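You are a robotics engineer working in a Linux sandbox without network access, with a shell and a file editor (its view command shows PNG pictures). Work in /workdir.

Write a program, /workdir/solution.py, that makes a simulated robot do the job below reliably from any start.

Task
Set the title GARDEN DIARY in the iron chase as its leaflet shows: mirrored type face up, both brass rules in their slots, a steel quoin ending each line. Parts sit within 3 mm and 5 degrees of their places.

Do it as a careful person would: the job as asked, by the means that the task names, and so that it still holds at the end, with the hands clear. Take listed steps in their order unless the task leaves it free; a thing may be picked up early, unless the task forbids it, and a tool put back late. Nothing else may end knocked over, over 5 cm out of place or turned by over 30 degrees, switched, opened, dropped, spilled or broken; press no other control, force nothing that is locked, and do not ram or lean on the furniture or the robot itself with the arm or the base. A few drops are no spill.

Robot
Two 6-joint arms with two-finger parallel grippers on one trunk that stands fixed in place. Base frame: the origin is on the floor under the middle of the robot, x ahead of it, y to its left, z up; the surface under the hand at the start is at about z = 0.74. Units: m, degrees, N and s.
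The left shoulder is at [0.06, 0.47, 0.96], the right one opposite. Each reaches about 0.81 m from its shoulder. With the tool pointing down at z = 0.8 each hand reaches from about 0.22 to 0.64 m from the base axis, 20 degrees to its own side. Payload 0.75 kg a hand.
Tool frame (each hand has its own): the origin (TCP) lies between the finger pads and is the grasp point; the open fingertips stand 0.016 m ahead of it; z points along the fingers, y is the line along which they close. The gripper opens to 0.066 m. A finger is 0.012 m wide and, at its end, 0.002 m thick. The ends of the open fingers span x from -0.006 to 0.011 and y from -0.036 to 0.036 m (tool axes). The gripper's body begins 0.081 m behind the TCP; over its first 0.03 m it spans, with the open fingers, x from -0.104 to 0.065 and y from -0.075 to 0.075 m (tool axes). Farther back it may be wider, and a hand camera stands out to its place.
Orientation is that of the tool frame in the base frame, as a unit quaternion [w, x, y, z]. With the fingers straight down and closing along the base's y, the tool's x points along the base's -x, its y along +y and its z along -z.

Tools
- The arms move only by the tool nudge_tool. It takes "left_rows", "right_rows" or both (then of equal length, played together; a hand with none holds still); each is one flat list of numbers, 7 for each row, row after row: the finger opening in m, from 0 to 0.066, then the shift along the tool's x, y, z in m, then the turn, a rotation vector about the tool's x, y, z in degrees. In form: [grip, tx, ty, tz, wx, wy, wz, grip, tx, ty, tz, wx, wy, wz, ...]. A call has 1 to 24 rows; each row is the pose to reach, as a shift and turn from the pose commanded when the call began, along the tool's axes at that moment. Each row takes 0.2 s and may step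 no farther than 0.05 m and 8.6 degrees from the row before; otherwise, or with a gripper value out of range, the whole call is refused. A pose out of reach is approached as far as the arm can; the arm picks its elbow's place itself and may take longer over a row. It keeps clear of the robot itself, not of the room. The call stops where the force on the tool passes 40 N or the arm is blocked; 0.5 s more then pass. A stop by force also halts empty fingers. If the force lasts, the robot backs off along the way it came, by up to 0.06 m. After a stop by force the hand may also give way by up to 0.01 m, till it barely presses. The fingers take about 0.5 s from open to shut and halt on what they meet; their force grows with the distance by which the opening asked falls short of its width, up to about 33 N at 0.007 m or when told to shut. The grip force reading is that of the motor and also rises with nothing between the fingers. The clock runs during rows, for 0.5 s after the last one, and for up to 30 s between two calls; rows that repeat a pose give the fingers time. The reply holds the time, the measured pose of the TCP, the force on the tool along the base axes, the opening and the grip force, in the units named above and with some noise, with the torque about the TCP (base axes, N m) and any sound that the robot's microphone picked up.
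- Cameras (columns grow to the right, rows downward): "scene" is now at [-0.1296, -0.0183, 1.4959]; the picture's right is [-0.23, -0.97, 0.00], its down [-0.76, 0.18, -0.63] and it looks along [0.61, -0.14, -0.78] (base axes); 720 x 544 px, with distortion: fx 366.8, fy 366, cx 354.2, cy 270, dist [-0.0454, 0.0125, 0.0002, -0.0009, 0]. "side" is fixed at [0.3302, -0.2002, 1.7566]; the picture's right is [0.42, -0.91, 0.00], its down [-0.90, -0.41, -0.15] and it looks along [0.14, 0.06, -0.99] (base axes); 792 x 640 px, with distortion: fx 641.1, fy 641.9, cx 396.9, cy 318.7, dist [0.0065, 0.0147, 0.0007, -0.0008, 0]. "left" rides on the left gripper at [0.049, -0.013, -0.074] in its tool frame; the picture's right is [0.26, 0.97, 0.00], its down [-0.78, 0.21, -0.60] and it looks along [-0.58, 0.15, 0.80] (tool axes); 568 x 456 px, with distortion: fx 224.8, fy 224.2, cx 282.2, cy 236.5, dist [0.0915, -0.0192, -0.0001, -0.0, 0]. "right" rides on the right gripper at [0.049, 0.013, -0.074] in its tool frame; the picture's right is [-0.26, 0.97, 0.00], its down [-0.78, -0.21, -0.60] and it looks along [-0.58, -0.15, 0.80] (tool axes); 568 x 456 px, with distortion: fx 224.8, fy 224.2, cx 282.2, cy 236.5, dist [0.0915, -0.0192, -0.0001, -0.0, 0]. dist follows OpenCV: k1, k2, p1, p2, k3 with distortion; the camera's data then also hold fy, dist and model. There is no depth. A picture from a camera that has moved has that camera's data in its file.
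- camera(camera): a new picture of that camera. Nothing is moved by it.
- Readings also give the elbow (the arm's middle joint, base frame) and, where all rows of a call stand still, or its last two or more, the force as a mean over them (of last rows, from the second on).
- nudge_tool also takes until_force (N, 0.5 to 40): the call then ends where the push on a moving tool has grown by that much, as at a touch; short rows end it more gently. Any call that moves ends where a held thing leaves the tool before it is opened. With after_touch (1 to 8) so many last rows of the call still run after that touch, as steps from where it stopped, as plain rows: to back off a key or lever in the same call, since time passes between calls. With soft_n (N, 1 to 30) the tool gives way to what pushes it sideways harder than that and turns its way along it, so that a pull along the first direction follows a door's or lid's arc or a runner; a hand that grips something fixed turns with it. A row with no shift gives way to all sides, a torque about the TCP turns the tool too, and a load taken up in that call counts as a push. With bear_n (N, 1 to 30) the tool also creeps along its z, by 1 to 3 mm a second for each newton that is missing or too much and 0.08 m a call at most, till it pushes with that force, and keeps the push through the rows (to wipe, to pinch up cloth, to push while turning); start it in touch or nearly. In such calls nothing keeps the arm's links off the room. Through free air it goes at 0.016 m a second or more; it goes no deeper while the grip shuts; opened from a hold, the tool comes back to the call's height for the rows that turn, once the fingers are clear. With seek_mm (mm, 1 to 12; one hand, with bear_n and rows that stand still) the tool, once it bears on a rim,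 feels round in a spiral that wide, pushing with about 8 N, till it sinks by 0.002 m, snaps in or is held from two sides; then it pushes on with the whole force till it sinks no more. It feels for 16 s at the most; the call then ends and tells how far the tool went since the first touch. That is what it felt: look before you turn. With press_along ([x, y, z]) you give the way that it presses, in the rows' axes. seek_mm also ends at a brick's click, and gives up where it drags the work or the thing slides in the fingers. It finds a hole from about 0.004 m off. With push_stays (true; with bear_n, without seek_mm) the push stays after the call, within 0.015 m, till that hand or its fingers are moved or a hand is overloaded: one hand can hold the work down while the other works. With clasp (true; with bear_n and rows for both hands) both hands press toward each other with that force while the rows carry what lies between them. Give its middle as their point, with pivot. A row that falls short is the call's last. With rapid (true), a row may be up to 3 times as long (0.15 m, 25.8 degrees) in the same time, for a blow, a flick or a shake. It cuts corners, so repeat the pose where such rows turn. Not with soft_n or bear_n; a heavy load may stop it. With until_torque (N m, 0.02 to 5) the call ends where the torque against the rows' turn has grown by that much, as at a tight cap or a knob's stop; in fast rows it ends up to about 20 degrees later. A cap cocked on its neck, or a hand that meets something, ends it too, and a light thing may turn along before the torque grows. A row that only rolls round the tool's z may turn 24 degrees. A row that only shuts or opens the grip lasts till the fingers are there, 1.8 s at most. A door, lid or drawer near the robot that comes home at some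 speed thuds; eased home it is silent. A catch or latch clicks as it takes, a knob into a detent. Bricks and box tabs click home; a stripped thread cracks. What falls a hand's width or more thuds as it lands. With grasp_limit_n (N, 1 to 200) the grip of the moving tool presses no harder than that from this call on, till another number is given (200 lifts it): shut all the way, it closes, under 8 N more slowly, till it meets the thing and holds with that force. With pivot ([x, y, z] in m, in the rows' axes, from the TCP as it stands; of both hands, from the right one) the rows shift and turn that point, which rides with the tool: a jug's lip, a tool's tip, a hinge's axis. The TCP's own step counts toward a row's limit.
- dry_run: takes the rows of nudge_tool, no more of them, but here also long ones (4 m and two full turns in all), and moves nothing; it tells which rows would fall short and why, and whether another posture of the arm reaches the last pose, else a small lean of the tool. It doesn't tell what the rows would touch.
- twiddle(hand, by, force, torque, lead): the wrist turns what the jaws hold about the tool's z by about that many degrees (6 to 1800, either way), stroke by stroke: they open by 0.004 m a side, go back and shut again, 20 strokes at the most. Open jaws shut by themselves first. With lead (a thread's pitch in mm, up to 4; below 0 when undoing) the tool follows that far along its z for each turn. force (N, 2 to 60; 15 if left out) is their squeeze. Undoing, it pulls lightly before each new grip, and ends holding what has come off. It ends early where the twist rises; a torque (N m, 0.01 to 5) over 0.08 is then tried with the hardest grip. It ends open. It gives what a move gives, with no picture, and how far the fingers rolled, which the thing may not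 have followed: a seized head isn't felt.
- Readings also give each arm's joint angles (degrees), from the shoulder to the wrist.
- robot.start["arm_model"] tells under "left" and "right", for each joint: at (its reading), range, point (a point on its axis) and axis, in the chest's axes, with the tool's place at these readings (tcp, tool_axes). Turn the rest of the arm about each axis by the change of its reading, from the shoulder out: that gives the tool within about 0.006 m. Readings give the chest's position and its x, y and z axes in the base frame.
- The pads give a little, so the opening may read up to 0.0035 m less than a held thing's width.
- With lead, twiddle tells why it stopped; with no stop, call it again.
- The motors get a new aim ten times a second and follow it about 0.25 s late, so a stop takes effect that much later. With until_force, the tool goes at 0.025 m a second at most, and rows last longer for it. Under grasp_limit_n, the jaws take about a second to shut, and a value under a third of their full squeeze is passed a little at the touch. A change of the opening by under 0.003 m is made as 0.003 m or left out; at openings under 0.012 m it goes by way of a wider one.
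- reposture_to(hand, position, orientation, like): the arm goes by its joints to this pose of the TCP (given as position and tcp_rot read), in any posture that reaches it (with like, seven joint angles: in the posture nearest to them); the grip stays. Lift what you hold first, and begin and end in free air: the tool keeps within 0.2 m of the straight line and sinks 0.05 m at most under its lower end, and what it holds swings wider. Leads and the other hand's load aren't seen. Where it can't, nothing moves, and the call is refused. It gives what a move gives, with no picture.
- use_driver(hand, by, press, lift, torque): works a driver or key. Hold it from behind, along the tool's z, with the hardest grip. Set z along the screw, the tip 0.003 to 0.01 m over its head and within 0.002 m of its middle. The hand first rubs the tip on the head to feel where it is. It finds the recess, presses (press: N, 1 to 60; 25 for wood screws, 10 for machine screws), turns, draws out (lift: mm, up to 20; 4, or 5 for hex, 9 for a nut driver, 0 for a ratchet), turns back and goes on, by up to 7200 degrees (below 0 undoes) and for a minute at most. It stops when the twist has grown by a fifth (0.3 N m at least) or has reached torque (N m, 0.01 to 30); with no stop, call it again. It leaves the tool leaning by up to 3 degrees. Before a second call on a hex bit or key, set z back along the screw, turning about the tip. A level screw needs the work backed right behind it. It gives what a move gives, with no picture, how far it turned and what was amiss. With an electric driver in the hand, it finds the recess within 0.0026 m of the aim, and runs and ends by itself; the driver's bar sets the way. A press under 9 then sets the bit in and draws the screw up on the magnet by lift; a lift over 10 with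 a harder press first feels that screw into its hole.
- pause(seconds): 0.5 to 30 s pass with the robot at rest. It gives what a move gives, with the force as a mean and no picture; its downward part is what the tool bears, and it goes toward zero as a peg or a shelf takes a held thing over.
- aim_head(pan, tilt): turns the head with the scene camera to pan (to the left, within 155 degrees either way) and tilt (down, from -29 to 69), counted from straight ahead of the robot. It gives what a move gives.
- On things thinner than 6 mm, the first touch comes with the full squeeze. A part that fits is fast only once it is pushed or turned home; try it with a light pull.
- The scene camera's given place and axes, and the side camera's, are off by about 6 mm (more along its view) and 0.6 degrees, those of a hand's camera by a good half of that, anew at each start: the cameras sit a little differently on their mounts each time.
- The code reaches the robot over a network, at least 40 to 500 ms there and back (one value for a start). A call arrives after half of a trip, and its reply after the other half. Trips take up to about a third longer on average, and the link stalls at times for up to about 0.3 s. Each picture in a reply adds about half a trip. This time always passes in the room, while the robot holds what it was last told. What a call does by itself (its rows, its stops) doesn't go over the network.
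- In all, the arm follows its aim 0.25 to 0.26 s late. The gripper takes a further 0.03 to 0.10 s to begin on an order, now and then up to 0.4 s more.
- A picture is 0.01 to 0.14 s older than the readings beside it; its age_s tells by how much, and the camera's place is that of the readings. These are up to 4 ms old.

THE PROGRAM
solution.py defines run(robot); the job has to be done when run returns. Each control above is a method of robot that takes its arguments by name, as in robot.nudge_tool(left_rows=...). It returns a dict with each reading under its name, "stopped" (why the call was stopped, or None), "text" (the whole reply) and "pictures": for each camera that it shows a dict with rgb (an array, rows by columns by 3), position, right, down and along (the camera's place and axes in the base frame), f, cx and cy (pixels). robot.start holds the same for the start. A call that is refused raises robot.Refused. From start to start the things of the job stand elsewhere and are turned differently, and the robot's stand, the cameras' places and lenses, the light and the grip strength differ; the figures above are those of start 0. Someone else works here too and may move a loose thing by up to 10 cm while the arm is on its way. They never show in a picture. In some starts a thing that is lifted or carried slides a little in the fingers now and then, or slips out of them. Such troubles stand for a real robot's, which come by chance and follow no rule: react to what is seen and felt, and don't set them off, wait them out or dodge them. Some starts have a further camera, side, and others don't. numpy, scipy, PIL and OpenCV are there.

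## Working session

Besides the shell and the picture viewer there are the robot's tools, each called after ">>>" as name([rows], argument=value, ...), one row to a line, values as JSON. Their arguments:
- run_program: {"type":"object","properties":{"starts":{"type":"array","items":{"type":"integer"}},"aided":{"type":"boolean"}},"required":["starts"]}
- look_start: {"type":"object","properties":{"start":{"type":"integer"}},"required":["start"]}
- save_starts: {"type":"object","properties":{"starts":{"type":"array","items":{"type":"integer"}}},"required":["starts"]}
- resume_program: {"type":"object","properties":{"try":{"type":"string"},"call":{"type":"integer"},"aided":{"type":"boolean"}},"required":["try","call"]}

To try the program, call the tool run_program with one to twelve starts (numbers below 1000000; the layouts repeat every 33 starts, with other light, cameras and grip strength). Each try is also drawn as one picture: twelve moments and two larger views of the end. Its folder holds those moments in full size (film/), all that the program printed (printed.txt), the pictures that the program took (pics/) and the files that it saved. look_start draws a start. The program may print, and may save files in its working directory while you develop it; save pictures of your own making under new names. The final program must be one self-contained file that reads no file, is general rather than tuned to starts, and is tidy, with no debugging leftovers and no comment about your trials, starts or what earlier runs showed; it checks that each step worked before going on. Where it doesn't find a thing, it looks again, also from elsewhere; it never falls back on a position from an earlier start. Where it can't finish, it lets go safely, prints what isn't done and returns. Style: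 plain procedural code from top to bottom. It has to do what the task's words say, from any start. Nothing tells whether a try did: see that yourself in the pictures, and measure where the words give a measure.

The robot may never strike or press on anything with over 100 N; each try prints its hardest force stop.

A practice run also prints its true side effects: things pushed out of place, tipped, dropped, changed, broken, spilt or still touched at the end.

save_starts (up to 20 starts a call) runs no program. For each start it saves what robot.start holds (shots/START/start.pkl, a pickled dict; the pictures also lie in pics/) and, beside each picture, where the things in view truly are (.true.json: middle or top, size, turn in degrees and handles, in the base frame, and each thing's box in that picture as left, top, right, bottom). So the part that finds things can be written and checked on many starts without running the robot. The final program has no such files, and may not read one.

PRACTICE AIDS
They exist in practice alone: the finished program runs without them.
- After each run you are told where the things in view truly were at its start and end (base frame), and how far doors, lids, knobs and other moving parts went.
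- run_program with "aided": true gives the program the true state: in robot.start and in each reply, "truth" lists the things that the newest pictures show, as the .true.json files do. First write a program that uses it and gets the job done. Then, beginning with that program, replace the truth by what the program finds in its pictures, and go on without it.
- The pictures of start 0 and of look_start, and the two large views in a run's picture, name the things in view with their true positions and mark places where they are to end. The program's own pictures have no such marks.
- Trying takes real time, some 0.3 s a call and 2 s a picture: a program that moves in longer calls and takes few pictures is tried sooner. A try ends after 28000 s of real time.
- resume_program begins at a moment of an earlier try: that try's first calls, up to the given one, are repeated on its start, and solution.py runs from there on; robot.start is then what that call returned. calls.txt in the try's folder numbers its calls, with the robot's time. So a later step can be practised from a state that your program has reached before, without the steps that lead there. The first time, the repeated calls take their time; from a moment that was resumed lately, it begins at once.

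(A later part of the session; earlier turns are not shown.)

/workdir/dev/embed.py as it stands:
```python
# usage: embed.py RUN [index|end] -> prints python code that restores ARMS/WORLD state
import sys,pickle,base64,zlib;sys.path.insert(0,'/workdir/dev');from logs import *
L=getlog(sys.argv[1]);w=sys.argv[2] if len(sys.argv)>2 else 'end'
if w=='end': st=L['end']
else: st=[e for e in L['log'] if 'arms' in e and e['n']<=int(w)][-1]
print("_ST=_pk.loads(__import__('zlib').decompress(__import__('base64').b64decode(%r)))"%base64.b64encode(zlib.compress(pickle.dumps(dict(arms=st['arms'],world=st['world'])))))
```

```bash
cd /workdir && cat src/50_survey.py src/60_handling.py
```

```text
# ---------------------------------------------------------------- what lies where

class Trouble(Exception):
    """The job cannot go on."""


def within(T, half, points, margin=0.0):
    """Which points lie over a rectangle of the given half sizes at the pose T."""
    local = (np.asarray(points)[..., :2] - T[:2, 3]) @ T[:2, :2]
    return (np.abs(local) < np.asarray(half)[:2] + margin).all(-1)


def ground_at(point):
    """Height and colour of what a loose part stands on."""
    if any(within(tray, np.array(TRAY) / 2, point) for tray in WORLD["trays"].values()):
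        return TABLE + TRAY_FLOOR, TRAY_COLOUR
    return TABLE, TABLE_COLOUR


def chase_in(view, wood):
    """The empty chase in the head's picture, turned so that its lighter strip lies along the second line, or None."""
    but_paper = dict(view, open=cv2.erode((view["image"][..., 2] < 0.75 * wood[0]).astype(np.uint8), np.ones((3, 3))))
    for _, _, x, y, yaw in scan(but_paper, ["chase"], np.arange(0.25, 0.8, 0.005), np.arange(-0.55, 0.35, 0.005), TABLE + FRAME, 0.4)[:3]:
        fit = fit_model(view, inverse(view["T"]) @ flat(x, y, TABLE, yaw), chase_model(),
                        (0.01, 0.01, 0.002, 0.005, 0.005, 0.1), (4, 2), spacing=0.005)
        strips = grid(np.linspace(-0.07, 0.07, 29), np.array([1, -1]) * (CHANNEL[1] + SLOT[0]) / 2, STRIP)
        first, second = np.median(brightness(sample(view["image"], project(view, apply(fit["T"], strips)))), axis=1)
        if fit["share"] > 0.6 and 0.04 < abs(first - second) < 0.5:
            T = view["T"] @ fit["T"]
            return flat(*T[:2, 3], TABLE, yaw_of(T) + 180 * (first > second))
    return None


def trays_in(view, wood):
    """The two trays in the head's picture, the right one first."""
    only_wood = dict(view, open=(greyness(cv2.blur(view["image"], (3, 3))) < 1.45 * greyness(wood)).astype(np.uint8))
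    matches = scan(only_wood, ["tray"], np.arange(0.15, 0.9, 0.008), np.arange(-0.8, 0.5, 0.008), TABLE + 0.008, 0.45)[:2]
    fits = [view["T"] @ fit_model(view, inverse(view["T"]) @ flat(x, y, TABLE, yaw), tray_model(), (0.01, 0.01, 0.0005, 0.002, 0.002, 0.1),
                                  (6, 3), spacing=0.005)["T"] for _, _, x, y, yaw in sorted(matches, key=lambda match: match[3])]
    return [flat(*T[:2, 3], TABLE, yaw_of(T)) for T in fits]


def wall_in(view, wood):
    """The y at which the table ends at the wall on the right."""
    ys = np.arange(-0.45, -0.9, -0.004)
    table, shown = overhead(view, np.arange(0.27, 0.75, 0.01), ys, TABLE)
    return ys[np.argmax(np.mean(shown & (greyness(table) < 1.3 * greyness(wood)), axis=1) < 0.15)]


def look_over_table():
    """Finds the chase, the trays and the wall with the head's camera."""
    for pan, tilt in ((-12, 50), (-25, 55), (5, 55), (-12, 40), (-12, 62)):
        WORLD["robot"].aim_head(pan=pan, tilt=tilt)
        view = look("scene")
        wood = np.median(overhead(view, np.arange(0.245, 0.29, 0.005), np.arange(-0.45, 0.2, 0.005), TABLE)[0], axis=(0, 1))
        chase, trays, wall = chase_in(view, wood), trays_in(view, wood), wall_in(view, wood)
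        if chase is not None and len(trays) == 2 and wall < trays[0][1, 3] - TRAY[1] / 2:
            WORLD.update(chase=chase, trays=dict(zip(HANDS, trays)), wall=wall)
            return
    raise Trouble("the chase and the two trays were not found")


def fit_part(view, kind, T, rough=False):
    """Measures an upright part near the pose T. The leeway is wide while the arm is not calibrated."""
    leeway = (0.01, 0.01, 0.008, 0.07, 0.07, 0.2) if rough else (0.01, 0.01, 0.002, 0.008, 0.008, 0.2)
    reaches = (14, 8, 3, 2) if kind in RULES else (6, 3, 2)
    fit = fit_model(view, inverse(view["T"]) @ T, part_model(kind), leeway, reaches, ground=ground_at(T[:3, 3])[1])
    share, (length, width, height) = fit["share"], SIZE[kind]
    if kind in GLYPHS:
        share = (share + share_of(fit, fit["points"][:, 2] > height + RELIEF / 2)) / 2
    fit["sure"] = share > (0.5 if kind in RULES else 0.72) and fit["count"] > (45 if kind == "quoin" else 70)
    if kind in RULES:   # a bright grain of the table has a rule's outline, and a rule's side looks like a fallen one
        top = apply(fit["T"], grid(np.linspace(-0.47, 0.47, 29) * length, np.array([-0.3, 0, 0.3]) * width, height))
        fit["sure"] &= np.percentile(goldenness(sample(view["image"], project(view, top))), 90) > 0.5
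        fit["sure"] &= kind == "rule" or share_of(fit, np.abs(fit["directions"][:, 0]) < 0.1) > 0.4
    fit["merit"] = fit["count"] * share ** 4
    return fit


def parts_in(view, kinds=tuple(SIZE), rough=False, near=None):
    """The upright loose parts in a hand's picture, or only those near a known part, as (kind, fit)."""
    half, middle, spots = 0.24, view["T"], []
    if near is not None:
        half, middle, spots = 0.11, near["T"], [[(1, near["kind"], *near["T"][:2, 3], yaw_of(near["T"]))]]
    xs, ys = (np.arange(-half, half, 0.002) + at for at in middle[:2, 3])
    high, low = [kind for kind in kinds if kind != "fallen rule"], [kind for kind in kinds if kind == "fallen rule"]
    for match in sorted(scan(view, high, xs, ys, TABLE + 0.024, 0.6) + scan(view, low, xs, ys, TABLE + 0.01, 0.6), reverse=True):
        wanted = near is None or apart(middle, shift(*match[2:4])) < (0.04 if match[1] in RULES else 0.02)
        if wanted and not within(WORLD["chase"], OUTER, match[2:4], 0.0):
            spot = next((s for s in spots if np.hypot(*np.subtract(s[0][2:4], match[2:4])) < 0.012), None)
            spots.append([match]) if spot is None else spot.append(match)
    found = []
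    for spot in spots:
        fits = [(kind, fit_part(view, kind, flat(x, y, ground_at((x, y))[0], yaw), rough)) for _, kind, x, y, yaw in spot[:4]]
        found += sorted((f for f in fits if f[1]["sure"]), key=lambda f: f[1]["merit"])[-1:]
    found.sort(key=lambda f: -f[1]["count"])
    return [f for i, f in enumerate(found)
            if all(np.linalg.norm(f[1]["T"][:3, 3] - other[1]["T"][:3, 3]) > 0.015 for other in found[:i])]


def upright(T):
    return flat(*T[:2, 3], ground_at(T[:3, 3])[0], yaw_of(T))


def forget(part):
    WORLD["loose"] = [other for other in WORLD["loose"] if other is not part]


def note_part(kind, T, merit=np.inf):
    """Enters a part in the list of loose ones, unless something else has been seen better in that place."""
    rivals = [p for p in WORLD["loose"] if apart(p["T"], T) < (0.06 if p["kind"] in RULES and kind in RULES else 0.014)]
    if any(rival["merit"] > merit for rival in rivals):
        return None
    for rival in rivals:
        forget(rival)
    usual = yaw_of(rivals[0]["T"]) if rivals else yaw_of(T) if merit == np.inf else -90
    if kind in EITHER_WAY and abs(wrap(yaw_of(T) - usual)) > 90:
        T = T @ spin("z", 180)
    WORLD["loose"].append(dict(kind=kind, T=T, merit=min(merit, 1000)))
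    return WORLD["loose"][-1]


def note_parts_in(view):
    for kind, fit in parts_in(view):
        note_part(kind, upright(view["T"] @ fit["T"]), fit["merit"])


def viewpoint(hand, point, yaw, lean=0.0, distance=0.2):
    """A reachable pose from which the hand's camera sees a point clear of the fingers, or None."""
    bearing = from_shoulder(hand, point)[1]
    sight = ARMS[hand]["mount"] @ shift(0, -0.55 * distance, 0.835 * distance)
    for more in (0, 10, 20, 30, 40):
        rotation = (spin("z", bearing) @ spin("y", -lean - more) @ spin("z", yaw - bearing) @ DOWN)[:3, :3]
        T = pose(rotation, np.asarray(point) - rotation @ sight[:3, 3])
        T[2, 3] = max(T[2, 3], 0.82 + 0.001 * abs(lean + more))
        if T[0, 3] < 0.62 and reachable(hand, T, 2):
            return T
    return None


def survey(hand):
    """Looks at the hand's tray from several sides and calibrates the arm on the letters there. Returns the pictures."""
    tray = WORLD["trays"][hand][:3, 3] + [0, 0, 0.025]
    bearing = from_shoulder(hand, tray)[1]
    views, sightings = [], []
    for attempt in range(3):
        stations = ((-0.05, 0.04, -100, 0, 0.19), (-0.03, -0.05, -70, 15, 0.21), (-0.09, 0.0, -20, -10, 0.17),
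                    (0.03, 0.0, 0, 25, 0.23), (-0.03, 0.0, 30, 0, 0.24), (-0.03, 0.06, 75, 18, 0.19), (-0.05, -0.04, 110, 0, 0.19))
        for x, y, yaw, lean, distance in stations:
            T = viewpoint(hand, tray + [x + 0.04 * attempt, y, 0], bearing + yaw + 15 * attempt, lean, distance)
            if T is not None and travel(hand, T, OPEN):
                views.append(look(hand))
        if not views or not measure_mount(views):
            continue
        sightings = [(view, fit, kind, TABLE + TRAY_FLOOR) for view in map(aligned, views)
                     for kind, fit in parts_in(view, LETTERS, rough=True)
                     if within(WORLD["trays"][hand], np.array(TRAY) / 2, (view["T"] @ fit["T"])[:3, 3], 0.02)]
        if len(sightings) >= 12 and calibrate(hand, sightings) < 0.0012:
            return views
    raise Trouble(f"the {hand} arm could not be calibrated")


def match_arms(left_views):
    """Corrects the shoulders' zeros, which one arm cannot tell alone, so that both arms see a letter in one place."""
    letters = [(kind, (view["T"] @ fit["T"])[:3, 3]) for view in map(aligned, left_views) for kind, fit in parts_in(view, LETTERS)]
    for _, point in sorted(letters, key=lambda letter: from_shoulder("right", letter[1])[0])[:12:4]:
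        T = viewpoint("right", point + [0, 0, 0.023], from_shoulder("right", point)[1])
        if T is None or not travel("right", T, OPEN):
            continue
        view = look("right")
        seen = [(kind, (view["T"] @ fit["T"])[:3, 3]) for kind, fit in parts_in(view, LETTERS)]
        pairs = [(a, b) for kind, a in letters for other, b in seen if kind == other and np.linalg.norm(a - b) < 0.04]
        if pairs:
            middle = np.mean(pairs, axis=(0, 1))
            swings = [np.cross(ARMS[hand]["axes"][0], middle - ARMS[hand]["points"][0])[:2] for hand in HANDS]
            angles = np.linalg.solve(np.transpose(swings), np.median([a - b for a, b in pairs], axis=0)[:2])
            ARMS["right"]["offsets"][0] += angles[0]
            ARMS["left"]["offsets"][0] -= angles[1]
            return


def known(kind):
    """The loose parts of a kind, the nearest to the right arm first."""
    return sorted((p for p in WORLD["loose"] if p["kind"].split()[-1] == kind), key=lambda p: from_shoulder("right", p["T"][:3, 3])[0])


def search(kind, wanted, near, radius=1.0):
    """Looks over the table, outward from a point, till so many loose parts of a kind are known."""
    spots = [(near[0], near[1], yaw) for yaw in (0, 90, -90)]
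    spots += [(x, y, yaw) for yaw in (0, 70) for x in np.arange(0.26, 0.75, 0.12) for y in np.arange(-0.6, 0.4, 0.15)]
    for x, y, yaw in sorted(spots, key=lambda s: np.hypot(s[0] - near[0], s[1] - near[1]) + 0.3 * (s[2] == 70)):
        if len(known(kind)) >= wanted:
            return
        hand = min(HANDS, key=lambda hand: from_shoulder(hand, (x, y))[0])
        T = viewpoint(hand, (x, y, TABLE + 0.023), from_shoulder(hand, (x, y))[1] + yaw)
        if np.hypot(x - near[0], y - near[1]) < radius and T is not None and travel(hand, T, OPEN):
            note_parts_in(look(hand))
# ---------------------------------------------------------------- taking parts up and putting them down

def grip(kind, quarters=0, lean=0.0):
    """The tool's pose in the frame of a part that it holds: so many quarter turns round it, the camera's side leant down."""
    if kind == "fallen rule":   # low down, and off its middle to leave room for the other hand
        return spin("z", 90 * quarters) @ shift(-0.016, 0, 0.001) @ DOWN @ spin("y", -lean) @ shift(*-PINCH)
    back = 0.7 * max(0.0, 0.0095 - SIZE[kind][0] / 2) * (quarters % 2 == 0)
    return shift(-back, 0, GRIP_HEIGHT) @ spin("z", 90 * quarters) @ DOWN @ spin("y", -lean) @ shift(*-PINCH)


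def width_held(kind, hold):
    return np.abs(hold[:3, 1]) @ SIZE[kind]


def outline(half, spacing=0.006):
    """Points round a rectangle of the given half sizes."""
    corners = np.array([[1, 1, 0], [-1, 1, 0], [-1, -1, 0], [1, -1, 0]]) * [*half[:2], 0]
    return np.vstack([np.linspace(a, b, int(np.linalg.norm(b - a) / spacing) + 2) for a, b in zip(corners, np.roll(corners, 1, 0))])


def clearance(points, T, half):
    """The least distance of points from a rectangle, seen from above; negative if one lies inside."""
    beyond = np.abs((points[:, :2] - T[:2, 3]) @ T[:2, :2]) - np.asarray(half)[:2]
    return np.min(np.linalg.norm(np.maximum(beyond, 0), axis=1) + np.minimum(beyond.max(1), 0), initial=1.0)


def footprints(*but):
    """The loose parts as rectangles."""
    return [(part["T"], np.array(SIZE[part["kind"]]) / 2) for part in WORLD["loose"] if not any(part is other for other in but)]


def hand_room(T, opening, things):
    """How far the open fingers and the camera at the pose T stay from rectangles that are as high as type."""
    edges = np.vstack([np.linspace(FINGER_END[a], FINGER_END[b], 6) for a, b in ((1, 0), (3, 4), (1, 3))])
    points = apply(T, np.vstack([CAMERA_BROW, *(finger_points(edges, side, opening) for side in (-1, 1))]))
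    points = points[points[:, 2] < TABLE + 0.034]
    return min((clearance(points, *rectangle) for rectangle in things), default=1.0)


def room_beside(parts, T, opening):
    return hand_room(T, opening, footprints(*parts) + [(WORLD["chase"], OUTER)])


def easiest_grasp(parts, ignoring=()):
    """The easiest way for either hand to take one of these parts, or None.

    The plain grasp is the one in which parts are set. Others come in leant or askew, and the jaws turn the part straight."""
    ways = [(-100, "right", number, 0, 0, 0, 1) for number in range(len(parts))]
    for number, part in enumerate(parts):
        short = part["kind"] not in RULES
        ways += [(abs(lean) + 2.5 * abs(skew) + 8 * (quarters % 2) - 20 * spare + 35 * (hand == "left"),
                  hand, number, quarters, lean, skew, spare)
                 for hand in HANDS for quarters in range(0, 4, 2 - short) for lean in (0, 10, -10, 20, -20, 30, -30, 40, 45)
                 for skew in (0, 12, -12, 24, -24)[:1 + 4 * short] for spare in (1, -1.5) if lean >= 0 or part["kind"] != "fallen rule"]
    for cost, hand, number, quarters, lean, skew, spare in sorted(ways):
        part = parts[number]
        hold = grip(part["kind"], quarters, lean)
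        T = part["T"] @ spin("z", skew) @ hold
        if reachable(hand, T, spare) and reachable(hand, lifted(T), spare):
            span = width_held(part["kind"], spin("z", skew) @ hold)
            for opening in (span + 0.018, span + 0.011):
                if room_beside([part, *ignoring], T, opening) > 0.003:
                    return dict(hand=hand, part=part, hold=hold, T=T, opening=opening, plain=cost == -100)
    return None


def pick(grasp):
    """Takes a part after a last look at it. Returns the grip as it truly is, or None if the hand stays empty."""
    hand, part, hold, T, opening = (grasp[key] for key in ("hand", "part", "hold", "T", "opening"))
    kind, from_part = part["kind"], inverse(part["T"]) @ T
    for rise in np.array([1, 2]) * HOVER + HOVER * (kind in RULES):
        hover = shift(*0.025 * (kind in RULES) * T[:2, 0], rise) @ T
        if not travel(hand, hover if reachable(hand, hover) else shift(z=HOVER) @ T, opening):
            return None
        view = look(hand)
        if seen := [(other, view["T"] @ fit["T"]) for other, fit in parts_in(view, near=part)]:
            break
    fresh = note_part(*seen[0]) if seen else None
    forget(part)
    if fresh is None or fresh["kind"] != kind:
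        note_parts_in(view)
        return None
    T = fresh["T"] @ from_part
    if abs(wrap(yaw_of(fresh["T"]) - yaw_of(part["T"]))) > 10 or not reachable(hand, T, -2) or room_beside([fresh], T, opening) < 0.001:
        return None
    if not (move(hand, shift(z=0.024) @ T) and settle(hand, T, 0.002)):
        return None
    truly = inverse(T @ inverse(hold)) @ tool_pose(hand)
    move(hand, opening=0)
    if not holds(hand, kind, hold):
        move(hand, opening=opening)
        return None
    forget(fresh)
    return centred(truly, hold)


def centred(truly, hold):
    """A grip once the jaws have shut: they leave the part its errors along and round the line between them only."""
    miss = twist(inverse(hold) @ truly)
    return hold @ untwist(miss * [1, 0, 1, 0, 1, 0])


def holds(hand, kind, hold):
    return -0.0045 < ARMS[hand]["gap"] - width_held(kind, hold) < 0.002


def free_spot(hand, kind, hold, takings, shunned):
    """A pose on the bare table where a hand can put a part down and the right hand can take it in one of these grips, or None."""
    half = np.array(SIZE[kind][:2]) / 2 + (0, 0.016)
    things = footprints() + [(WORLD["chase"], OUTER)] + [(tray, np.array(TRAY) / 2) for tray in WORLD["trays"].values()]
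    things += [(T, (0.02, 0.02)) for T in shunned]
    for taking in takings:
        spots = []
        for x, y, yaw in itertools.product(np.arange(0.26, 0.46, 0.015), np.arange(-0.45, 0.2, 0.015), range(-180, 180, 30)):
            T = flat(x, y, TABLE, yaw)
            reaches = [from_shoulder(h, apply(T @ g, (0, 0, -0.2)))[0] for h, g in ((hand, hold), ("right", taking))]
            if max(reaches) < 0.58:
                points = apply(T, outline(half, 0.015))
                room = min(points[:, 0].min() - TABLE_EDGE, *(clearance(points, *thing) for thing in things))
                spots.append((max(*reaches, 0.5) - 3 * min(room, 0.025) + 1e-5 * abs(yaw), room, x, y, yaw))
        for _, room, x, y, yaw in sorted(spots):
            T = flat(x, y, TABLE, yaw)
            if (room > 0.006 and reachable(hand, shift(-0.008) @ T @ hold, 2) and reachable("right", shift(-0.008) @ T @ taking, 4)
                    and room_beside([], T @ hold, width_held(kind, hold) + 0.016) > 0.005):
                return T
    return None


def put_down(hand, kind, hold, takings=()):
    """Stands a held part on a free spot of the table and lets go of it there. Returns it, or None if it has slipped out.

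    Unless other grips are named, the right hand is to take it next, as nearly in the plain grip as there is room for."""
    takings = takings or [grip(kind, 0, lean) for lean in (0, 10, 20, 30) if lean == 0 or hand == "left"]
    tried = []
    while holds(hand, kind, hold):
        spot = free_spot(hand, kind, hold, takings, tried) if len(tried) < 5 else None
        if spot is None:
            raise Trouble("there is no free spot on the table")
        tried.append(spot)
        T = spot @ hold
        lowered = travel(hand, shift(z=0.03) @ T) and holds(hand, kind, hold) and move(hand, shift(z=-0.006) @ T, stride=0.008)
        if lowered and holds(hand, kind, hold) and tool_pose(hand)[2, 3] < T[2, 3] + 0.009:
            part = note_part(kind, upright(tool_pose(hand) @ inverse(hold)))
            move(hand, opening=width_held(kind, hold) + 0.016)
            move(hand, lifted(tool_pose(hand)), stride=0.02)
            return part
    return None
```

```bash
cd /workdir && cat src/65_righting.py src/70_chase.py src/80_setting.py src/90_run.py
```

```text
# ---------------------------------------------------------------- righting a part that has slipped out of the fingers and tumbled

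def ribbed_side(hand, hold):
    """Along which side of its y a held fallen rule has its ribs, as 1 or -1; a fine line, dark or bright, runs beside them."""
    face = grid(np.sign(hold[0, 3]) * np.arange(0.028, 0.068, 0.001), np.linspace(-0.01125, 0.01125, 91), SIZE["fallen rule"][2])
    here, lead = tool_pose(hand), 0
    for roll in (0, 20, -20):
        move(hand, shift(z=0.04) @ here @ spin("x", roll))
        view = look(hand)
        pixels = project(view, apply(inverse(hold @ ARMS[hand]["mount"]), face))
        light = cv2.blur(brightness(sample(view["image"], pixels)), (13, 1))
        middle, beside = light[4:-4], np.array([light[:-8], light[8:]])
        lines = np.maximum(beside.min(0) - middle, middle - beside.max(0))
        lead += lines[-12:].max(0).mean() - lines[:12].max(0).mean()
    return 1 if lead > 0 else -1


def meeting(grips):
    """The pose of a rule in the air at which both hands hold it most easily in these grips, each from its own side, or None."""
    choices = []
    for x, y, yaw, roll in itertools.product((0.36, 0.41, 0.46), (-0.05, 0, 0.05), range(-180, 180, 20), (45, -45)):
        T = flat(x, y, TABLE + 0.13, yaw) @ spin("x", roll)
        right, left = (T @ grips[hand] for hand in HANDS)
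        if max(right[2, 2], left[2, 2]) < 0 and right[1, 2] - left[1, 2] > 0.7 and all(
                reachable(hand, T @ grips[hand] @ shift(z=back), 2) for hand in HANDS for back in (0, -0.05)):
            wrists = np.degrees([posture(hand, T @ grips[hand])[4:] for hand in HANDS])
            choices.append((min(*wrists[:, 0], *190 - np.abs(wrists[:, 1])) - abs(wrap(yaw, 180)) / 2, T))
    return max(choices, key=lambda choice: choice[0])[1] if choices else None


def hand_over(giver, hold):
    """Passes a rule that one hand holds by its top and foot to the other, which takes it by its sides.

    Returns the hand that had it last and its grip, which is None if the rule has slipped out."""
    taker = HANDS[1 - HANDS.index(giver)]
    move(giver, lifted(tool_pose(giver)), stride=0.02)
    hold = shift(z=SIZE["rule"][2] / 2) @ spin("x", 90 * ribbed_side(giver, hold)) @ shift(z=-SIZE["rule"][1] / 2) @ hold
    taking = spin("z", 180 * (hold[0, 3] < 0)) @ shift(-0.016, 0, -0.004) @ grip("rule", 0, 20)
    T = meeting({giver: hold, taker: taking})
    if T is None:
        raise Trouble("a fallen rule could not be stood up")
    for _ in range(3):
        if not (holds(giver, "rule", hold) and travel(giver, T @ hold)):
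            continue
        WORLD["working"] = taker
        rule = tool_pose(giver) @ inverse(hold)
        waiting = rule @ taking @ shift(z=-0.05)
        if travel(taker, waiting, 0.034) and holds(giver, "rule", hold) and move(taker, rule @ taking, stride=0.008, dwell=1):
            truly = centred(inverse(rule) @ tool_pose(taker), taking)
            move(taker, opening=0)
            if holds(taker, "rule", taking):
                move(giver, opening=0.04)
                move(giver, tool_pose(giver) @ shift(z=-0.05), stride=0.015)
                WORLD["working"] = giver
                return taker, truly
        move(taker, opening=0.034)
        move(taker, waiting, stride=0.015)
    if holds(giver, "rule", hold):
        raise Trouble("a fallen rule could not be stood up")
    return giver, None


def ridged(hold):
    """Whether the quoin in the right hand has its ridged face up; the ridges' edges are 2 mm apart."""
    across = np.arange(-0.012, 0.012, 0.0002)
    face, window = grid(np.arange(-0.006, 0.006, 0.0004), across, SIZE["quoin"][2]), np.hanning(len(across))
    here = shift(z=0.01) @ lifted(tool_pose("right"))
    for lean in (0, 15, -15):
        if not (move("right", here, here @ spin("y", lean)) and holds("right", "quoin", hold)):
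            break
        view = look("right")
        light = brightness(sample(view["image"], project(view, apply(inverse(hold @ ARMS["right"]["mount"]), face)))).mean(1)
        if 2 * abs(np.average((light - light.mean()) * np.exp(2j * np.pi * across / 0.002), weights=window)) > 0.005:
            return True
    return False


def roll_over(hold):
    """Turns the quoin in the right hand onto its next face: takes it anew leant one way and lets go of it leant the other."""
    leant = grip("quoin", 0, 35)
    part = put_down("right", "quoin", hold, [leant])
    if part and pick(dict(hand="right", part=part, hold=leant, T=part["T"] @ leant, opening=SIZE["quoin"][1] + 0.018)) is not None:
        put_down("right", "quoin", grip("quoin", 0, -30))
# ---------------------------------------------------------------- the chase

@functools.cache
def places(spread=True):
    """The parts in the leaflet's order, as (kind, pose in the chase). A line is spread evenly, or pushed up to its start."""
    parts = [("rule", shift(0, side * np.mean(SLOT), BED)) for side in (1, -1)]
    for line, y in zip(LINES, np.array([1, -1]) * np.mean(CHANNEL)):
        widths = np.array([WIDTHS[kind] for kind in line])
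        gap = spread * (2 * INNER[0] - widths.sum()) / (len(line) + 1)
        parts += [(kind, shift(x, y, BED)) for kind, x in zip(line, INNER[0] - np.cumsum(widths + gap) + widths / 2)]
    return sorted(parts, key=lambda part: {"rule": 1, "quoin": 2}.get(part[0], 0))


def set_parts_model(but=None):
    return [box for index, T in WORLD["set"].items() if index != but for box in placed(part_model(places()[index][0]), T)]


def measure_chase(view, held=(), expected=False):
    """Measures the chase in a hand's picture, near where it was last seen. Returns whether it is there.

    Its long edges agree also after a shift along them, so a share of the edges across it has to agree too.
    Less has to agree where it is expected, because it has only just been seen or touched."""
    last = WORLD["chase"]
    guess = flat(*last[:3, 3], yaw_of(last))
    fit = fit_model(view, inverse(view["T"]) @ guess, chase_model(), (0.006, 0.006, 0.002, 0.008, 0.008, 0.06), (10, 5, 2),
                    set_parts_model() + placed(held, inverse(guess)), spacing=0.003)
    ends = np.abs(fit["directions"][:, 1]) > 0.9
    least_share, least_count, least_ends = (0.33, 35, 0.15) if expected else (0.42, 55, 0.36)
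    if fit["share"] < least_share or fit["count"] < least_count or (ends.sum() >= 10 and share_of(fit, ends) < least_ends):
        return False
    WORLD["chase"] = view["T"] @ fit["T"]
    return True


def find_chase(held=()):
    """Looks for the chase with the right hand's camera, from farther off each time; held is a model in the tool's frame."""
    for distance, aside in ((0.22, 0), (0.27, 40), (0.3, -40), (0.34, 80), (0.34, -80)):
        last = WORLD["chase"]
        T = viewpoint("right", last[:3, 3], from_shoulder("right", last[:3, 3])[1] + aside, 0, distance)
        if T is None or not travel("right", T):
            continue
        view = look("right")
        xs, ys = (np.arange(-0.26, 0.26, 0.005) + middle for middle in last[:2, 3])
        matches = scan(view, ["chase"], xs, ys, TABLE + FRAME, 0.25)[:5]
        guesses = [flat(x, y, TABLE, yaw_of(last) + wrap(yaw - yaw_of(last), 180)) for _, _, x, y, yaw in matches]
        for guess in [last, *guesses, last @ shift(0.012), last @ shift(-0.012)]:
            WORLD["chase"] = guess
            if all(measure_chase(view, placed(held, tool_pose("right"))) for _ in range(2)):
                return
        WORLD["chase"] = last
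    raise Trouble("the chase was not found")


def workable(chase, spare):
    """Whether the right hand reaches every place of the chase at this pose."""
    return all(reachable("right", chase @ places()[i][1] @ grip(places()[i][0]), spare) for i in (0, 6, 13, 14, 15, 16))


def working_place():
    """The nearest pose to which the chase slides freely and where it is well in the right hand's reach, or None."""
    chase = WORLD["chase"]
    things = footprints() + [(tray, np.array(TRAY) / 2) for tray in WORLD["trays"].values()]
    rim, choices = apply(chase, outline(OUTER, 0.012)), []
    for x in np.arange(0.33, 0.52, 0.01):
        for y in np.arange(-0.26, -0.04, 0.01):
            way = np.array([x, y, chase[2, 3]]) - chase[:3, 3]
            swept = np.vstack([rim + share * way for share in np.linspace(0.15, 1, 8)])
            room = min(swept[:, 0].min() - TABLE_EDGE, *(clearance(swept, *thing) for thing in things))
            reach = from_shoulder("right", (x, y))[0]
            choices.append((np.linalg.norm(way) + 2 * max(reach - 0.47, 0) + 8 * max(0.012 - room, 0), *way))
    moved = (shift(*way) @ chase for _, *way in sorted(choices))
    return next((T for T in moved if workable(T, 3)), None)


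def handles(way):
    """Reachable poses for pinching the chase's rim and drawing it that way, as (pose of the tool, opening)."""
    chase, ahead = WORLD["chase"], way / np.linalg.norm(way)
    rims = [(flat((INNER[0] + OUTER[0]) / 2, side * np.mean(CHANNEL), BED, 90), OUTER[0] - INNER[0]) for side in (-1, 1)]
    rims += [(flat(x, (CHANNEL[1] + OUTER[1]) / 2, BED), OUTER[1] - CHANNEL[1]) for x in np.arange(-0.06, 0.061, 0.015)]
    things = footprints() + [(chase @ T, np.array(SIZE[places()[index][0]]) / 2) for index, T in WORLD["set"].items()]
    choices = []
    for rim, width in [(chase @ spin("z", half) @ rim, width) for half in (0, 180) for rim, width in rims]:
        lever = rim[:3, 3] - chase[:3, 3]
        askew = abs(np.cross(lever, ahead)[2]) + max(0, -lever @ ahead) + 0.06 * abs(rim[:3, 0] @ ahead)
        choices += [(askew + 0.003 * lean, *rim[:3, 3], yaw_of(rim), width + 0.016, lean) for lean in (0, 8, 16, 24, 32)]
    for _, x, y, z, along, opening, lean in sorted(choices):
        bearing = from_shoulder("right", (x, y))[1]
        for yaw in sorted(along + np.array([0, 180]), key=lambda yaw: abs(wrap(yaw - bearing))):
            T = flat(x, y, z, bearing) @ spin("y", -lean) @ spin("z", yaw - bearing) @ DOWN @ shift(*-PINCH)
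            if all(reachable("right", U, 1) for U in (T, lifted(T), shift(*way) @ T)) and hand_room(T, opening, things) > 0.002:
                yield T, opening


def drag(T, way, opening):
    """Pinches the chase's rim at the pose T and slides the chase that way, the fingertips resting on its bed."""
    lead = np.array([0, 0, -0.006])
    if not move("right", shift(*lead) @ T, stride=0.005) or off_by("right", T) > 0.008:
        return
    move("right", opening=0)
    T = tool_pose("right")
    for share in [*np.linspace(0, 1, int(np.linalg.norm(way) / 0.025) + 2)[1:], 1]:
        wanted = shift(*share * way) @ T
        if ARMS["right"]["gap"] < 0.008 or not move("right", shift(*lead) @ wanted, stride=0.008, dwell=1):
            break
        lead = np.clip(lead + 0.8 * (wanted - tool_pose("right"))[:3, 3], (-0.04, -0.04, -0.01), (0.04, 0.04, -0.005))
    here = tool_pose("right")
    WORLD["chase"] = shift(*(here - T)[:2, 3]) @ WORLD["chase"]
    move("right", here)
    move("right", opening=opening - 0.006)


def draw_chase_near():
    """Slides the chase over the table till the right hand reaches all of it."""
    find_chase()
    for _ in range(7):
        goal = None if workable(WORLD["chase"], 2) else working_place()
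        way = None if goal is None else goal[:3, 3] - WORLD["chase"][:3, 3]
        handle = None if goal is None else next(handles(way), None)
        if handle is None:
            break
        from_chase, opening = inverse(WORLD["chase"]) @ handle[0], handle[1]
        if travel("right", shift(z=0.035) @ handle[0], opening) and measure_chase(look("right"), expected=True):
            drag(WORLD["chase"] @ from_chase, way, opening)
        find_chase()
    if not workable(WORLD["chase"], 0):
        raise Trouble("the chase could not be drawn into reach")
# ---------------------------------------------------------------- setting a part in the chase

def measure_held(view, kind, hold):
    """The grip as the right hand's picture shows it; a part may have slid in the fingers.

    A rule shows too little of itself from there. It is pressed level in its slot instead."""
    if kind == "rule":
        return hold
    seen = inverse(hold @ ARMS["right"]["mount"])
    near, far = (fit_model(view, seen, part_model(kind), leeway, reaches, ground=FURNITURE[0], spacing=0.001) for leeway, reaches in (
        ((0.001, 0.0003, 0.001, 0.004, 0.015, 0.004), (5, 3, 2)), ((0.005, 0.0003, 0.005, 0.004, 0.15, 0.004), (16, 10, 5, 2))))
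    fit = far if far["share"] > near["share"] + 0.08 else near
    return centred(inverse(ARMS["right"]["mount"] @ fit["T"]), hold) if fit["share"] > 0.45 and fit["count"] > 30 else hold


def shoulder_side(seat):
    return np.sign(apply(inverse(seat), ARMS["right"]["points"][0])[1])


def way_in(index):
    """Poses of a part on its way into its place: tilted, one edge dips in and finds the wall, then the part finds its end.

    A step gives that edge's distance from the end and from the wall, its height over the strips (mm), roll and pitch.
    Where a distance is negative the arm gives way, so each step also works a few millimetres off."""
    kind, place = places(spread=False)[index]
    if kind == "rule":
        steps = ((10, 3.5, 4, 10, 4), (10, 3.5, -4, 10, 4), (10, -5, -5, 10, 4), (10, -4, -9, 4, 4), (-10, -3, -9, 4, 4),
                 (-10, -3, -10, 4, 0), (-10, 0, -14, 0, 0), (11, 0, -14, 0, 0), (-9, 0, -14, 0, 0), (1, 0, -12, 0, 0))
    elif kind == "quoin":
        steps = ((8, 3.5, 4, 7, 0), (-3, 3.5, 4, 7, 0), (-3, 3.5, -5, 7, 0), (-3, -4, -6, 7, 0), (-2, -3, -8, 3, 0),
                 (0, 0, -8, 0, 0), (6, 0, -8, 0, 0), (4, 0, -13, 0, 0))
    else:
        steps = ((8, 3.5, 4, 7, 0), (8, 3.5, -5, 7, 0), (8, -4, -6, 7, 0), (7, -3, -8, 3, 0), (6, 0, -8, 0, 0),
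                 (-2.5, 0, -8, 0, 0), (-1.5, 0, -13, 0, 0))
    seat = WORLD["chase"] @ place
    side = shoulder_side(seat)
    corner = np.array(SIZE[kind]) * (0.5, 0.5 * side, 0)
    return [seat @ shift(*corner + (-end / 1000, -side * wall / 1000, STRIP - BED + height / 1000))
            @ spin("x", -side * roll) @ spin("y", pitch) @ shift(*-corner) for end, wall, height, roll, pitch in steps]


def let_go(kind):
    here = tool_pose("right")
    move("right", here, opening=SIZE[kind][1] + 0.009)
    move("right", shift(z=0.04) @ here, stride=0.01)


def insert(index, hold):
    """Sets the part that the right hand holds and lets go of it. Returns whether it went home."""
    kind, place = places()[index]
    just_found = False
    for _ in range(6):
        above = shift(z=0.018) @ way_in(index)[0] @ shift(x=-0.025 * (kind == "rule")) @ hold
        if not (travel("right", above) and holds("right", kind, hold)):
            return False
        view = look("right")
        hold = measure_held(view, kind, hold)
        held = placed(part_model(kind), inverse(hold))
        just_found = not (measure_chase(view, placed(held, tool_pose("right")), just_found) or just_found)
        if just_found:
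            find_chase(held)
        if not workable(WORLD["chase"], -2):
            return False
        first, *rest = (T @ hold for T in way_in(index))
        if just_found or not (settle("right", first, 0.0015) and holds("right", kind, hold)):
            continue
        move("right", *rest, stride=0.002, dwell=1)
        along, _, height = (inverse(WORLD["chase"] @ place) @ tool_pose("right") @ inverse(hold))[:3, 3]
        if height < 0.002 and abs(along) < 0.0055 and holds("right", kind, hold):
            let_go(kind)
            return True
    return False


def measure_seat(view, index):
    """A set part's pose in the chase, from a picture in which the chase is measured, or None if it is not seen there."""
    kind, stood = places()[index][0], WORLD["set"][index]
    leeway = (0.002, 0.0004, 0.004, 0.005, 0.06, 0.003) if kind == "rule" else (0.003, 0.002, 0.002, 0.03, 0.03, 0.05)
    fit = fit_model(view, inverse(view["T"]) @ WORLD["chase"] @ stood, part_model(kind), leeway,
                    (8, 4, 2), placed(chase_model() + set_parts_model(index), inverse(stood)), spacing=0.001)
    return inverse(WORLD["chase"]) @ view["T"] @ fit["T"] if fit["share"] > 0.45 and fit["count"] > 30 else None


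def seated(index, T):
    kind, place = places()[index]
    corners = np.array(SIZE[kind]) * [[x, y, 1] for x in (-0.5, 0.5) for y in (-0.5, 0.5)]
    off = apply(T, corners) - apply(place, corners)
    return bool((np.abs(off[:, :2]) < (0.005, 0.0025)).all() and off[:, 2].max() < 0.004 and np.ptp(off[:, 2]) < 0.006)


def check_seat(index):
    """Looks at a set part, from other sides if need be, and notes where it stands. Returns whether it is seated.

    A rule is looked at aslant, so that its height shows."""
    kind, place = places()[index]
    side = shoulder_side(WORLD["chase"] @ place)
    slants = [spin("x", roll * side) @ shift(-back, 0, 0.08) for roll, back in ((-22, 0.03), (22, 0.03), (-12, 0.01), (12, 0.01))]
    stations = (WORLD["chase"] @ place @ T @ grip(kind) for T in [shift(z=0.04)] * (kind != "rule") + slants)
    for T in itertools.islice((T for T in stations if reachable("right", T, -1)), 3):
        if off_by("right", T) > 0.01:
            travel("right", T, OPEN)
        view = look("right")
        seen = measure_seat(view, index) if measure_chase(view, expected=True) else None
        if seen is not None:
            WORLD["set"][index] = shift(seen[0, 3], *place[1:3, 3]) if seated(index, seen) else seen
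            if seated(index, seen):
                return True
    return False


def grip_again(index):
    """Shuts the right hand on a part that stands in the chase. Returns the grip, or None if the hand stays empty."""
    kind, stood = places()[index][0], WORLD["set"][index]
    from_chase = shift(*stood[:2, 3], max(stood[2, 3], BED)) @ grip(kind)
    for _ in range(3):
        if not travel("right", shift(z=HOVER) @ WORLD["chase"] @ from_chase, SIZE[kind][1] + 0.011):
            continue
        if not measure_chase(look("right"), expected=True):
            find_chase()
        elif settle("right", WORLD["chase"] @ from_chase, 0.002):
            hold = centred(inverse(WORLD["chase"] @ stood) @ tool_pose("right"), grip(kind))
            move("right", opening=0)
            if holds("right", kind, hold):
                return hold
            let_go(kind)
    return None


def spread_lines():
    """Setting has pushed the lines up to their starts; slides the last parts of each back to their places."""
    for index in sorted(WORLD["set"], reverse=True):
        kind, place = places()[index]
        if kind in GLYPHS and WORLD["set"][index][0, 3] - place[0, 3] > 0.0025 and (hold := grip_again(index)) is not None:
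            move("right", WORLD["chase"] @ place @ shift(-0.0015, 0, -0.001) @ hold, stride=0.001, dwell=1)
            let_go(kind)
            WORLD["set"][index] = place
# ---------------------------------------------------------------- the job

def unset(kind):
    """How many parts of a kind are still to be set."""
    return sum(other == kind and index not in WORLD["set"] for index, (other, _) in enumerate(places()))


def next_grasp(kind):
    """A grasp of a part of this kind or, where none has room round it, of a part that stands in the way."""
    parts = known(kind)
    grasp = easiest_grasp(parts)
    if grasp is not None or not parts:
        return grasp
    near = [other for other in WORLD["loose"] if other["kind"] != kind and apart(other["T"], parts[0]["T"]) < 0.15]
    for other in sorted(near, key=lambda other: apart(other["T"], parts[0]["T"])):
        grasp = easiest_grasp(parts, [other]) and easiest_grasp([other])
        if grasp is not None:
            return grasp
    return None


def fetch(kind):
    """Brings a part of this kind into the right hand, in the plain grip. Returns that grip."""
    for attempt in range(14):
        search(kind, 1, WORLD["chase"][:3, 3])
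        grasp = next_grasp(kind)
        if grasp is None and (attempt > 3 or not known(kind)):
            raise Trouble(f"no {kind} was found within reach")
        if grasp is None:
            doubtful = known(kind)[0]
            forget(doubtful)
            search(kind, unset(kind), doubtful["T"][:3, 3], 0.25)
            continue
        hand, taken = grasp["hand"], grasp["part"]["kind"]
        hold = pick(grasp)
        if hold is not None and taken == "fallen rule":
            hand, hold = hand_over(hand, hold)
        taken = taken.split()[-1]
        if hold is not None and grasp["plain"] and grasp["part"]["kind"] == kind:
            if kind != "quoin" or ridged(hold):
                return hold
            roll_over(hold)
        elif hold is not None:
            put_down(hand, taken, hold)
        search(taken, unset(taken), tool_pose(hand)[:3, 3], 0.25)
    raise Trouble(f"no {kind} could be taken")


def set_part(index):
    """Sets one part and checks it; a part that is not seated is taken out and set anew. Returns whether it is seated."""
    kind, hold = places()[index][0], None
    for attempt in range(5):
        hold = fetch(kind) if hold is None else hold
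        if insert(index, hold):
            WORLD["set"][index] = places(spread=kind == "quoin")[index][1]
            if check_seat(index):
                return True
            if attempt >= 3:
                return False
            hold = grip_again(index)
            del WORLD["set"][index]
        elif holds("right", kind, hold):
            put_down("right", kind, hold)
            hold = None
            draw_chase_near()
        else:
            hold = None
            search(kind, unset(kind), tool_pose("right")[:3, 3], 0.25)
    raise Trouble(f"the {kind} did not go in")


def prepare():
    for hand in HANDS:
        park(hand)
    look_over_table()
    left_views, right_views = survey("left"), survey("right")
    match_arms(left_views)
    for view in left_views + right_views:
        note_parts_in(aligned(view))
    draw_chase_near()


def inspect():
    """Looks over all set parts once more and notes where they stand. Returns those that are not seen seated."""
    return [index for index in WORLD["set"] if not check_seat(index)]


def run(robot):
    WORLD.update(robot=robot, working=None, trays={}, loose=[], set={})
    for hand in HANDS:
        set_up_arm(robot.start, hand)
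    prepare()
    for index in range(len(places())):
        if not set_part(index):
            print("DEV seat not confirmed", index)
    print("DEV not seated", inspect(), [float(round(1000 * (T[0, 3] - places()[i][1][0, 3]), 1)) for i, T in WORLD["set"].items()])
    spread_lines()
    print("DEV not seated", [index for index in (5, 11, 12, 15, 16) if not check_seat(index)], [float(round(1000 * (WORLD["set"][i][0, 3] - places()[i][1][0, 3]), 1)) for i in (5, 11, 12, 15, 16)])
    park("right")
```

```bash
cd /workdir && export OPENBLAS_NUM_THREADS=1 && cat tmp/roll_body.py && ls runs/028_start182 | head; cat runs/028_start182/printed.txt | head -40; python3 dev/tr.py 028 0 140 fl | head -150
```

```text
def run(robot):
    ARMS.update(_ST['arms']); WORLD.update(_ST['world']); WORLD.update(robot=robot)
    for index in (15, 16):
        hold = fetch('quoin')
        if index == 15:
            roll_over(hold)
        else:
            put_down('right', 'quoin', hold)
        print(index, set_part(index))
    park('right')
calls.txt
film
film.png
log.pkl
pics
printed.txt
solution.py
15 True
Traceback (most recent call last):
  File "solution.py", line 1595, in run
    try: fn(rec)
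         ~~^^^^^
  File "solution.py", line 1608, in run
    hold = fetch('quoin')
  File "solution.py", line 1579, in f
    r = fn(*a, **kw)
  File "solution.py", line 1473, in fetch
    raise Trouble(f"no {kind} was found within reach")
<run_path>.Trouble: no quoin was found within reach

calls 739 pics 126 real 486 cpu 88
```

```bash
cd /workdir && export OPENBLAS_NUM_THREADS=1 && cat dev/tr.py dev/sum.py dev/tail.py dev/mkexp.sh dev/pics.py; python3 dev/sum.py 028 | head -80
```

```text
# tr.py RUN [from call] [to call] [m] : trace of a run
import sys;sys.path.insert(0,'/workdir/dev');from load import *;load(globals(),'99');from logs import *
np.set_printoptions(precision=1)
L=getlog(sys.argv[1]);a=int(sys.argv[2]) if len(sys.argv)>2 else 0;b=int(sys.argv[3]) if len(sys.argv)>3 else 9999;opt=sys.argv[4] if len(sys.argv)>4 else ''
def tw(T): return twist(T)*np.repeat([1000,180/np.pi],3)
def P(T): return '(%.1f,%.1f,%.1f|%.1f ln%.1f)'%(*T[:3,3]*1000,yaw_of(T),lean_of(T))
def sh(x):
    if isinstance(x,np.ndarray) and x.shape==(4,4): return P(x)
    if isinstance(x,dict) and 'part' in x: return '%s %s ln%.0f%s'%(x['hand'],sh(x['part']),180-lean_of(x['T']),' plain'*x['plain'])
    if isinstance(x,dict): return x.get('kind','')+(P(x['T']) if 'kind' in x else '.')
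    if isinstance(x,list): return '['+' '.join(sh(v) for v in x[:3])+']'
    return '%.4g'%x if isinstance(x,float) else str(x)
for e in L['log']:
    if not a<=e['n']<=b: continue
    k=e['k']
    if k=='view': print(e['n'],'VIEW',e['v']['camera'])
    if k=='fit' and 'f' in opt: print('    fit',e['what'],'%.2f'%e['share'],e['count'],tw(inverse(e['guess'])@e['T']))
    if k=='call' and e['r'].get('stopped'): print(e['n'],'STOP',e['r']['stopped'])
    if k=='move' and 'm' in opt:
        t=e['targets'][-1] if e['targets'] else e['T']
        print(e['n'],'  mv',e['h'][0],len(e['targets']),(apply(t,PINCH)*1000).round().astype(int),'err',(apply(e['T'],PINCH)-apply(t,PINCH))*1000,np.degrees(twist(e['T']@inverse(t))[3:]),'gap %.1f'%(e['gap']*1000),*(['trim',np.degrees(e['trim'])] if 't' in opt else []))
    if k=='in' and 'arms' in e: print(e['n'],'>',e['name'],*[sh(x) for x in e['a'][:2]])
    if k=='out':
        if e['name']=='measure_held': print(e['n'],'< held',tw(e['a'][2]@inverse(e['r'])) if e['r'] is not None else None)
        elif e['name']=='measure_chase': print(e['n'],'< chase',e['r'],P(e['chase']))
        else: print(e['n'],'<',e['name'],sh(e['r']))
if 'l' in opt: print(' '.join(sh(p) for p in L['end']['world']['loose']))
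# sum.py RUN... : one-line-per-event summary of anything that was not nominal
import sys;sys.path.insert(0,'/workdir/dev');from load import *;load(globals(),'99');from logs import *
np.set_printoptions(precision=1)
def tw(T): return twist(T)*np.repeat([1000,180/np.pi],3)
for r in sorted(x for a in sys.argv[1:] for x in glob.glob('/workdir/runs/%s*'%a)):
    r=os.path.basename(r);L=getlog(r)['log'];out=[];idx=None;tries=0;views=0
    for e in L:
        k,n=e['k'],e['n']
        if k=='call' and e['r'].get('stopped'): out.append('%d STOP(%s)'%(n,e['r']['stopped'].split(': ')[1][:22]))
        if k=='call' and 'short by' in e['text']: out.append('%d short'%n)
        if k=='view': views+=1
        if k=='in' and e['name']=='search': v0=views
        if k=='in' and e['name']=='insert': idx=e['a'][0];tries=0
        if k=='move' and e['kw'].get('stride')==0.002: tries+=1
        if k!='out': continue
        nm=e['name']
        if nm=='insert' and (tries!=1 or not e['r']): out.append('%d ins%d x%d %s'%(n,idx,tries,e['r']))
        if nm=='search' and views>v0: out.append('%d search %s %dv'%(n,e['a'][0],views-v0))
        if nm=='pick' and e['r'] is None: out.append('%d nopick %s'%(n,e['a'][0]['part']['kind']))
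        if nm=='settle' and not e['r']: out.append('%d unsettled'%n)
        if nm=='measure_seat' and (e['r'] is None or not seated(e['a'][1],e['r'])): out.append('%d seat%d %s'%(n,e['a'][1],None if e['r'] is None else tw(inverse(places()[e['a'][1]][1])@e['r'])))
        if nm=='find_chase': out.append('%d fc(%.0f,%.0f)'%(n,*e['chase'][:2,3]*1000))
        if nm=='roll_over': out.append('%d roll_over'%n)
        if nm=='hand_over': out.append('%d hand_over %s'%(n,e['r'] and e['r'][0]))
    print(r,'; '.join(out))


# ---- dev logging (not part of the final program)
import pickle as _pk, time as _tm, traceback as _tb, builtins as _bi, copy as _cp
np.set_printoptions(precision=2, suppress=True, linewidth=200)
LOG = []
def _state():
    return dict(arms=_cp.deepcopy(ARMS), world=_cp.deepcopy({k: v for k, v in WORLD.items() if k != 'robot'}))
class _Rec:
    def __init__(s, r): s.r = r; s.start = r.start; s.Refused = r.Refused; s.n = globals().get('_N0', 0)
    def __getattr__(s, k):
        def f(**kw):
            t = _tm.time(); rep = getattr(s.r, k)(**kw); s.n += 1
            LOG.append(dict(k='call', n=s.n, name=k, kw=kw, dt=_tm.time() - t, text=rep.get('text', '')[-1500:], r={a: b for a, b in rep.items() if a not in ('pictures', 'text')}))
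            if rep.get('stopped'): print('STOPPED', s.n, rep['stopped'][:110])
            return rep
        return f
_look, _move = look, move
def look(camera):
    v = _look(camera)
    LOG.append(dict(k='view', n=WORLD['robot'].n, v={a: b for a, b in v.items() if a not in ('image', 'open', 'rgb')}, png=cv2.imencode('.png', v['rgb'])[1], **_state()))
    return v
def move(hand, *t, **kw):
    q0 = ARMS[hand]['q'].copy(); ok = _move(hand, *t, **kw); a = ARMS[hand]
    LOG.append(dict(k='move', n=WORLD['robot'].n, h=hand, q0=q0, q=a['q'].copy(), qa=backward(a, a['aim'], a['q']), goal=posture(hand, t[-1]) if t else q0, T=tool_pose(hand), targets=t, kw=kw, gap=a['gap'], ok=ok))
    return ok
def _slim(x):
    if isinstance(x, dict): return 'view' if 'rgb' in x else {k: _slim(v) for k, v in x.items()}
    if isinstance(x, (list, tuple)): return [_slim(v) for v in x]
    return x
def _spy(name, state=False):
    fn = globals()[name]
    def f(*a, **kw):
        LOG.append(dict(k='in', name=name, n=WORLD['robot'].n, a=_slim(a), **(_state() if state else {})))
        r = fn(*a, **kw)
        LOG.append(dict(k='out', name=name, n=WORLD['robot'].n, a=_slim(a), r=_slim(r), chase=WORLD.get('chase'), cpu=_tm.process_time()))
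        return r
    globals()[name] = f
for _n in 'pick put_down insert fetch survey draw_chase_near search set_part inspect hand_over roll_over'.split():
    if _n in globals(): _spy(_n, True)
for _n in 'measure_held measure_chase settle calibrate find_chase check_seat measure_seat grip_again ribbed_side ridged'.split():
    if _n in globals(): _spy(_n)
_fit = fit_model
def fit_model(view, guess, model, *a, **kw):
    r = _fit(view, guess, model, *a, **kw)
    LOG.append(dict(k='fit', n=WORLD['robot'].n, what='chase' if len(model) > 5 else model[-1]['relief'] or '%.0fx%.0f' % tuple(model[0]['half'][:2] * 2000), guess=guess, T=r['T'], share=r['share'], count=r['count']))
    return r
def _wrap(fn):
    def run(robot):
        t0 = _tm.time(); c0 = _tm.process_time(); rec = _Rec(robot)
        try: fn(rec)
        except Exception: print(_tb.format_exc()[-900:])
        finally:
            print('calls', rec.n, 'pics', sum(e['k'] == 'view' for e in LOG), 'real', round(_tm.time() - t0), 'cpu', round(_tm.process_time() - c0))
            _pk.dump(dict(log=LOG, end=_state()), open('log.pkl', 'wb'))
    return run
#!/bin/bash
# mkexp.sh RUN CALL BODY [extra line] : dev build that resumes with the logged state
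cd /workdir; (python dev/embed.py $1 $2; echo "_N0=$2"; echo "$4"; cat $3) > tmp/exp.py; ./build.sh dev tmp/exp.py
# pics.py RUN n1,n2,... [scale] [cols] : sheet of logged views (by call number)
import sys;sys.path.insert(0,'/workdir/dev');from logs import *
L=getlog(sys.argv[1]);ns=[int(x) for x in sys.argv[2].split(',')];f=float(sys.argv[3]) if len(sys.argv)>3 else 1;cols=int(sys.argv[4]) if len(sys.argv)>4 else min(3,len(ns))
V={e['n']:e for e in L['log'] if e['k']=='view'};ims=[]
for n in ns:
    im=cv2.resize(cv2.imdecode(V[n]['png'],1)[:,:,::-1],(int(568*f),int(456*f)),interpolation=cv2.INTER_CUBIC);cv2.putText(im,str(n),(5,20),0,.6,(0,255,0),2);ims.append(im)
while len(ims)%cols: ims.append(ims[0]*0)
cv2.imwrite('/workdir/tmp/a.png',np.vstack([np.hstack(ims[k:k+cols]) for k in range(0,len(ims),cols)]))
028_start182 397 roll_over; 416 nopick quoin; 416 roll_over; 431 search quoin 6v; 436 nopick quoin; 439 search quoin 1v; 466 roll_over; 470 nopick quoin; 513 search quoin 21v; 576 search quoin 19v; 739 search quoin 55v
```

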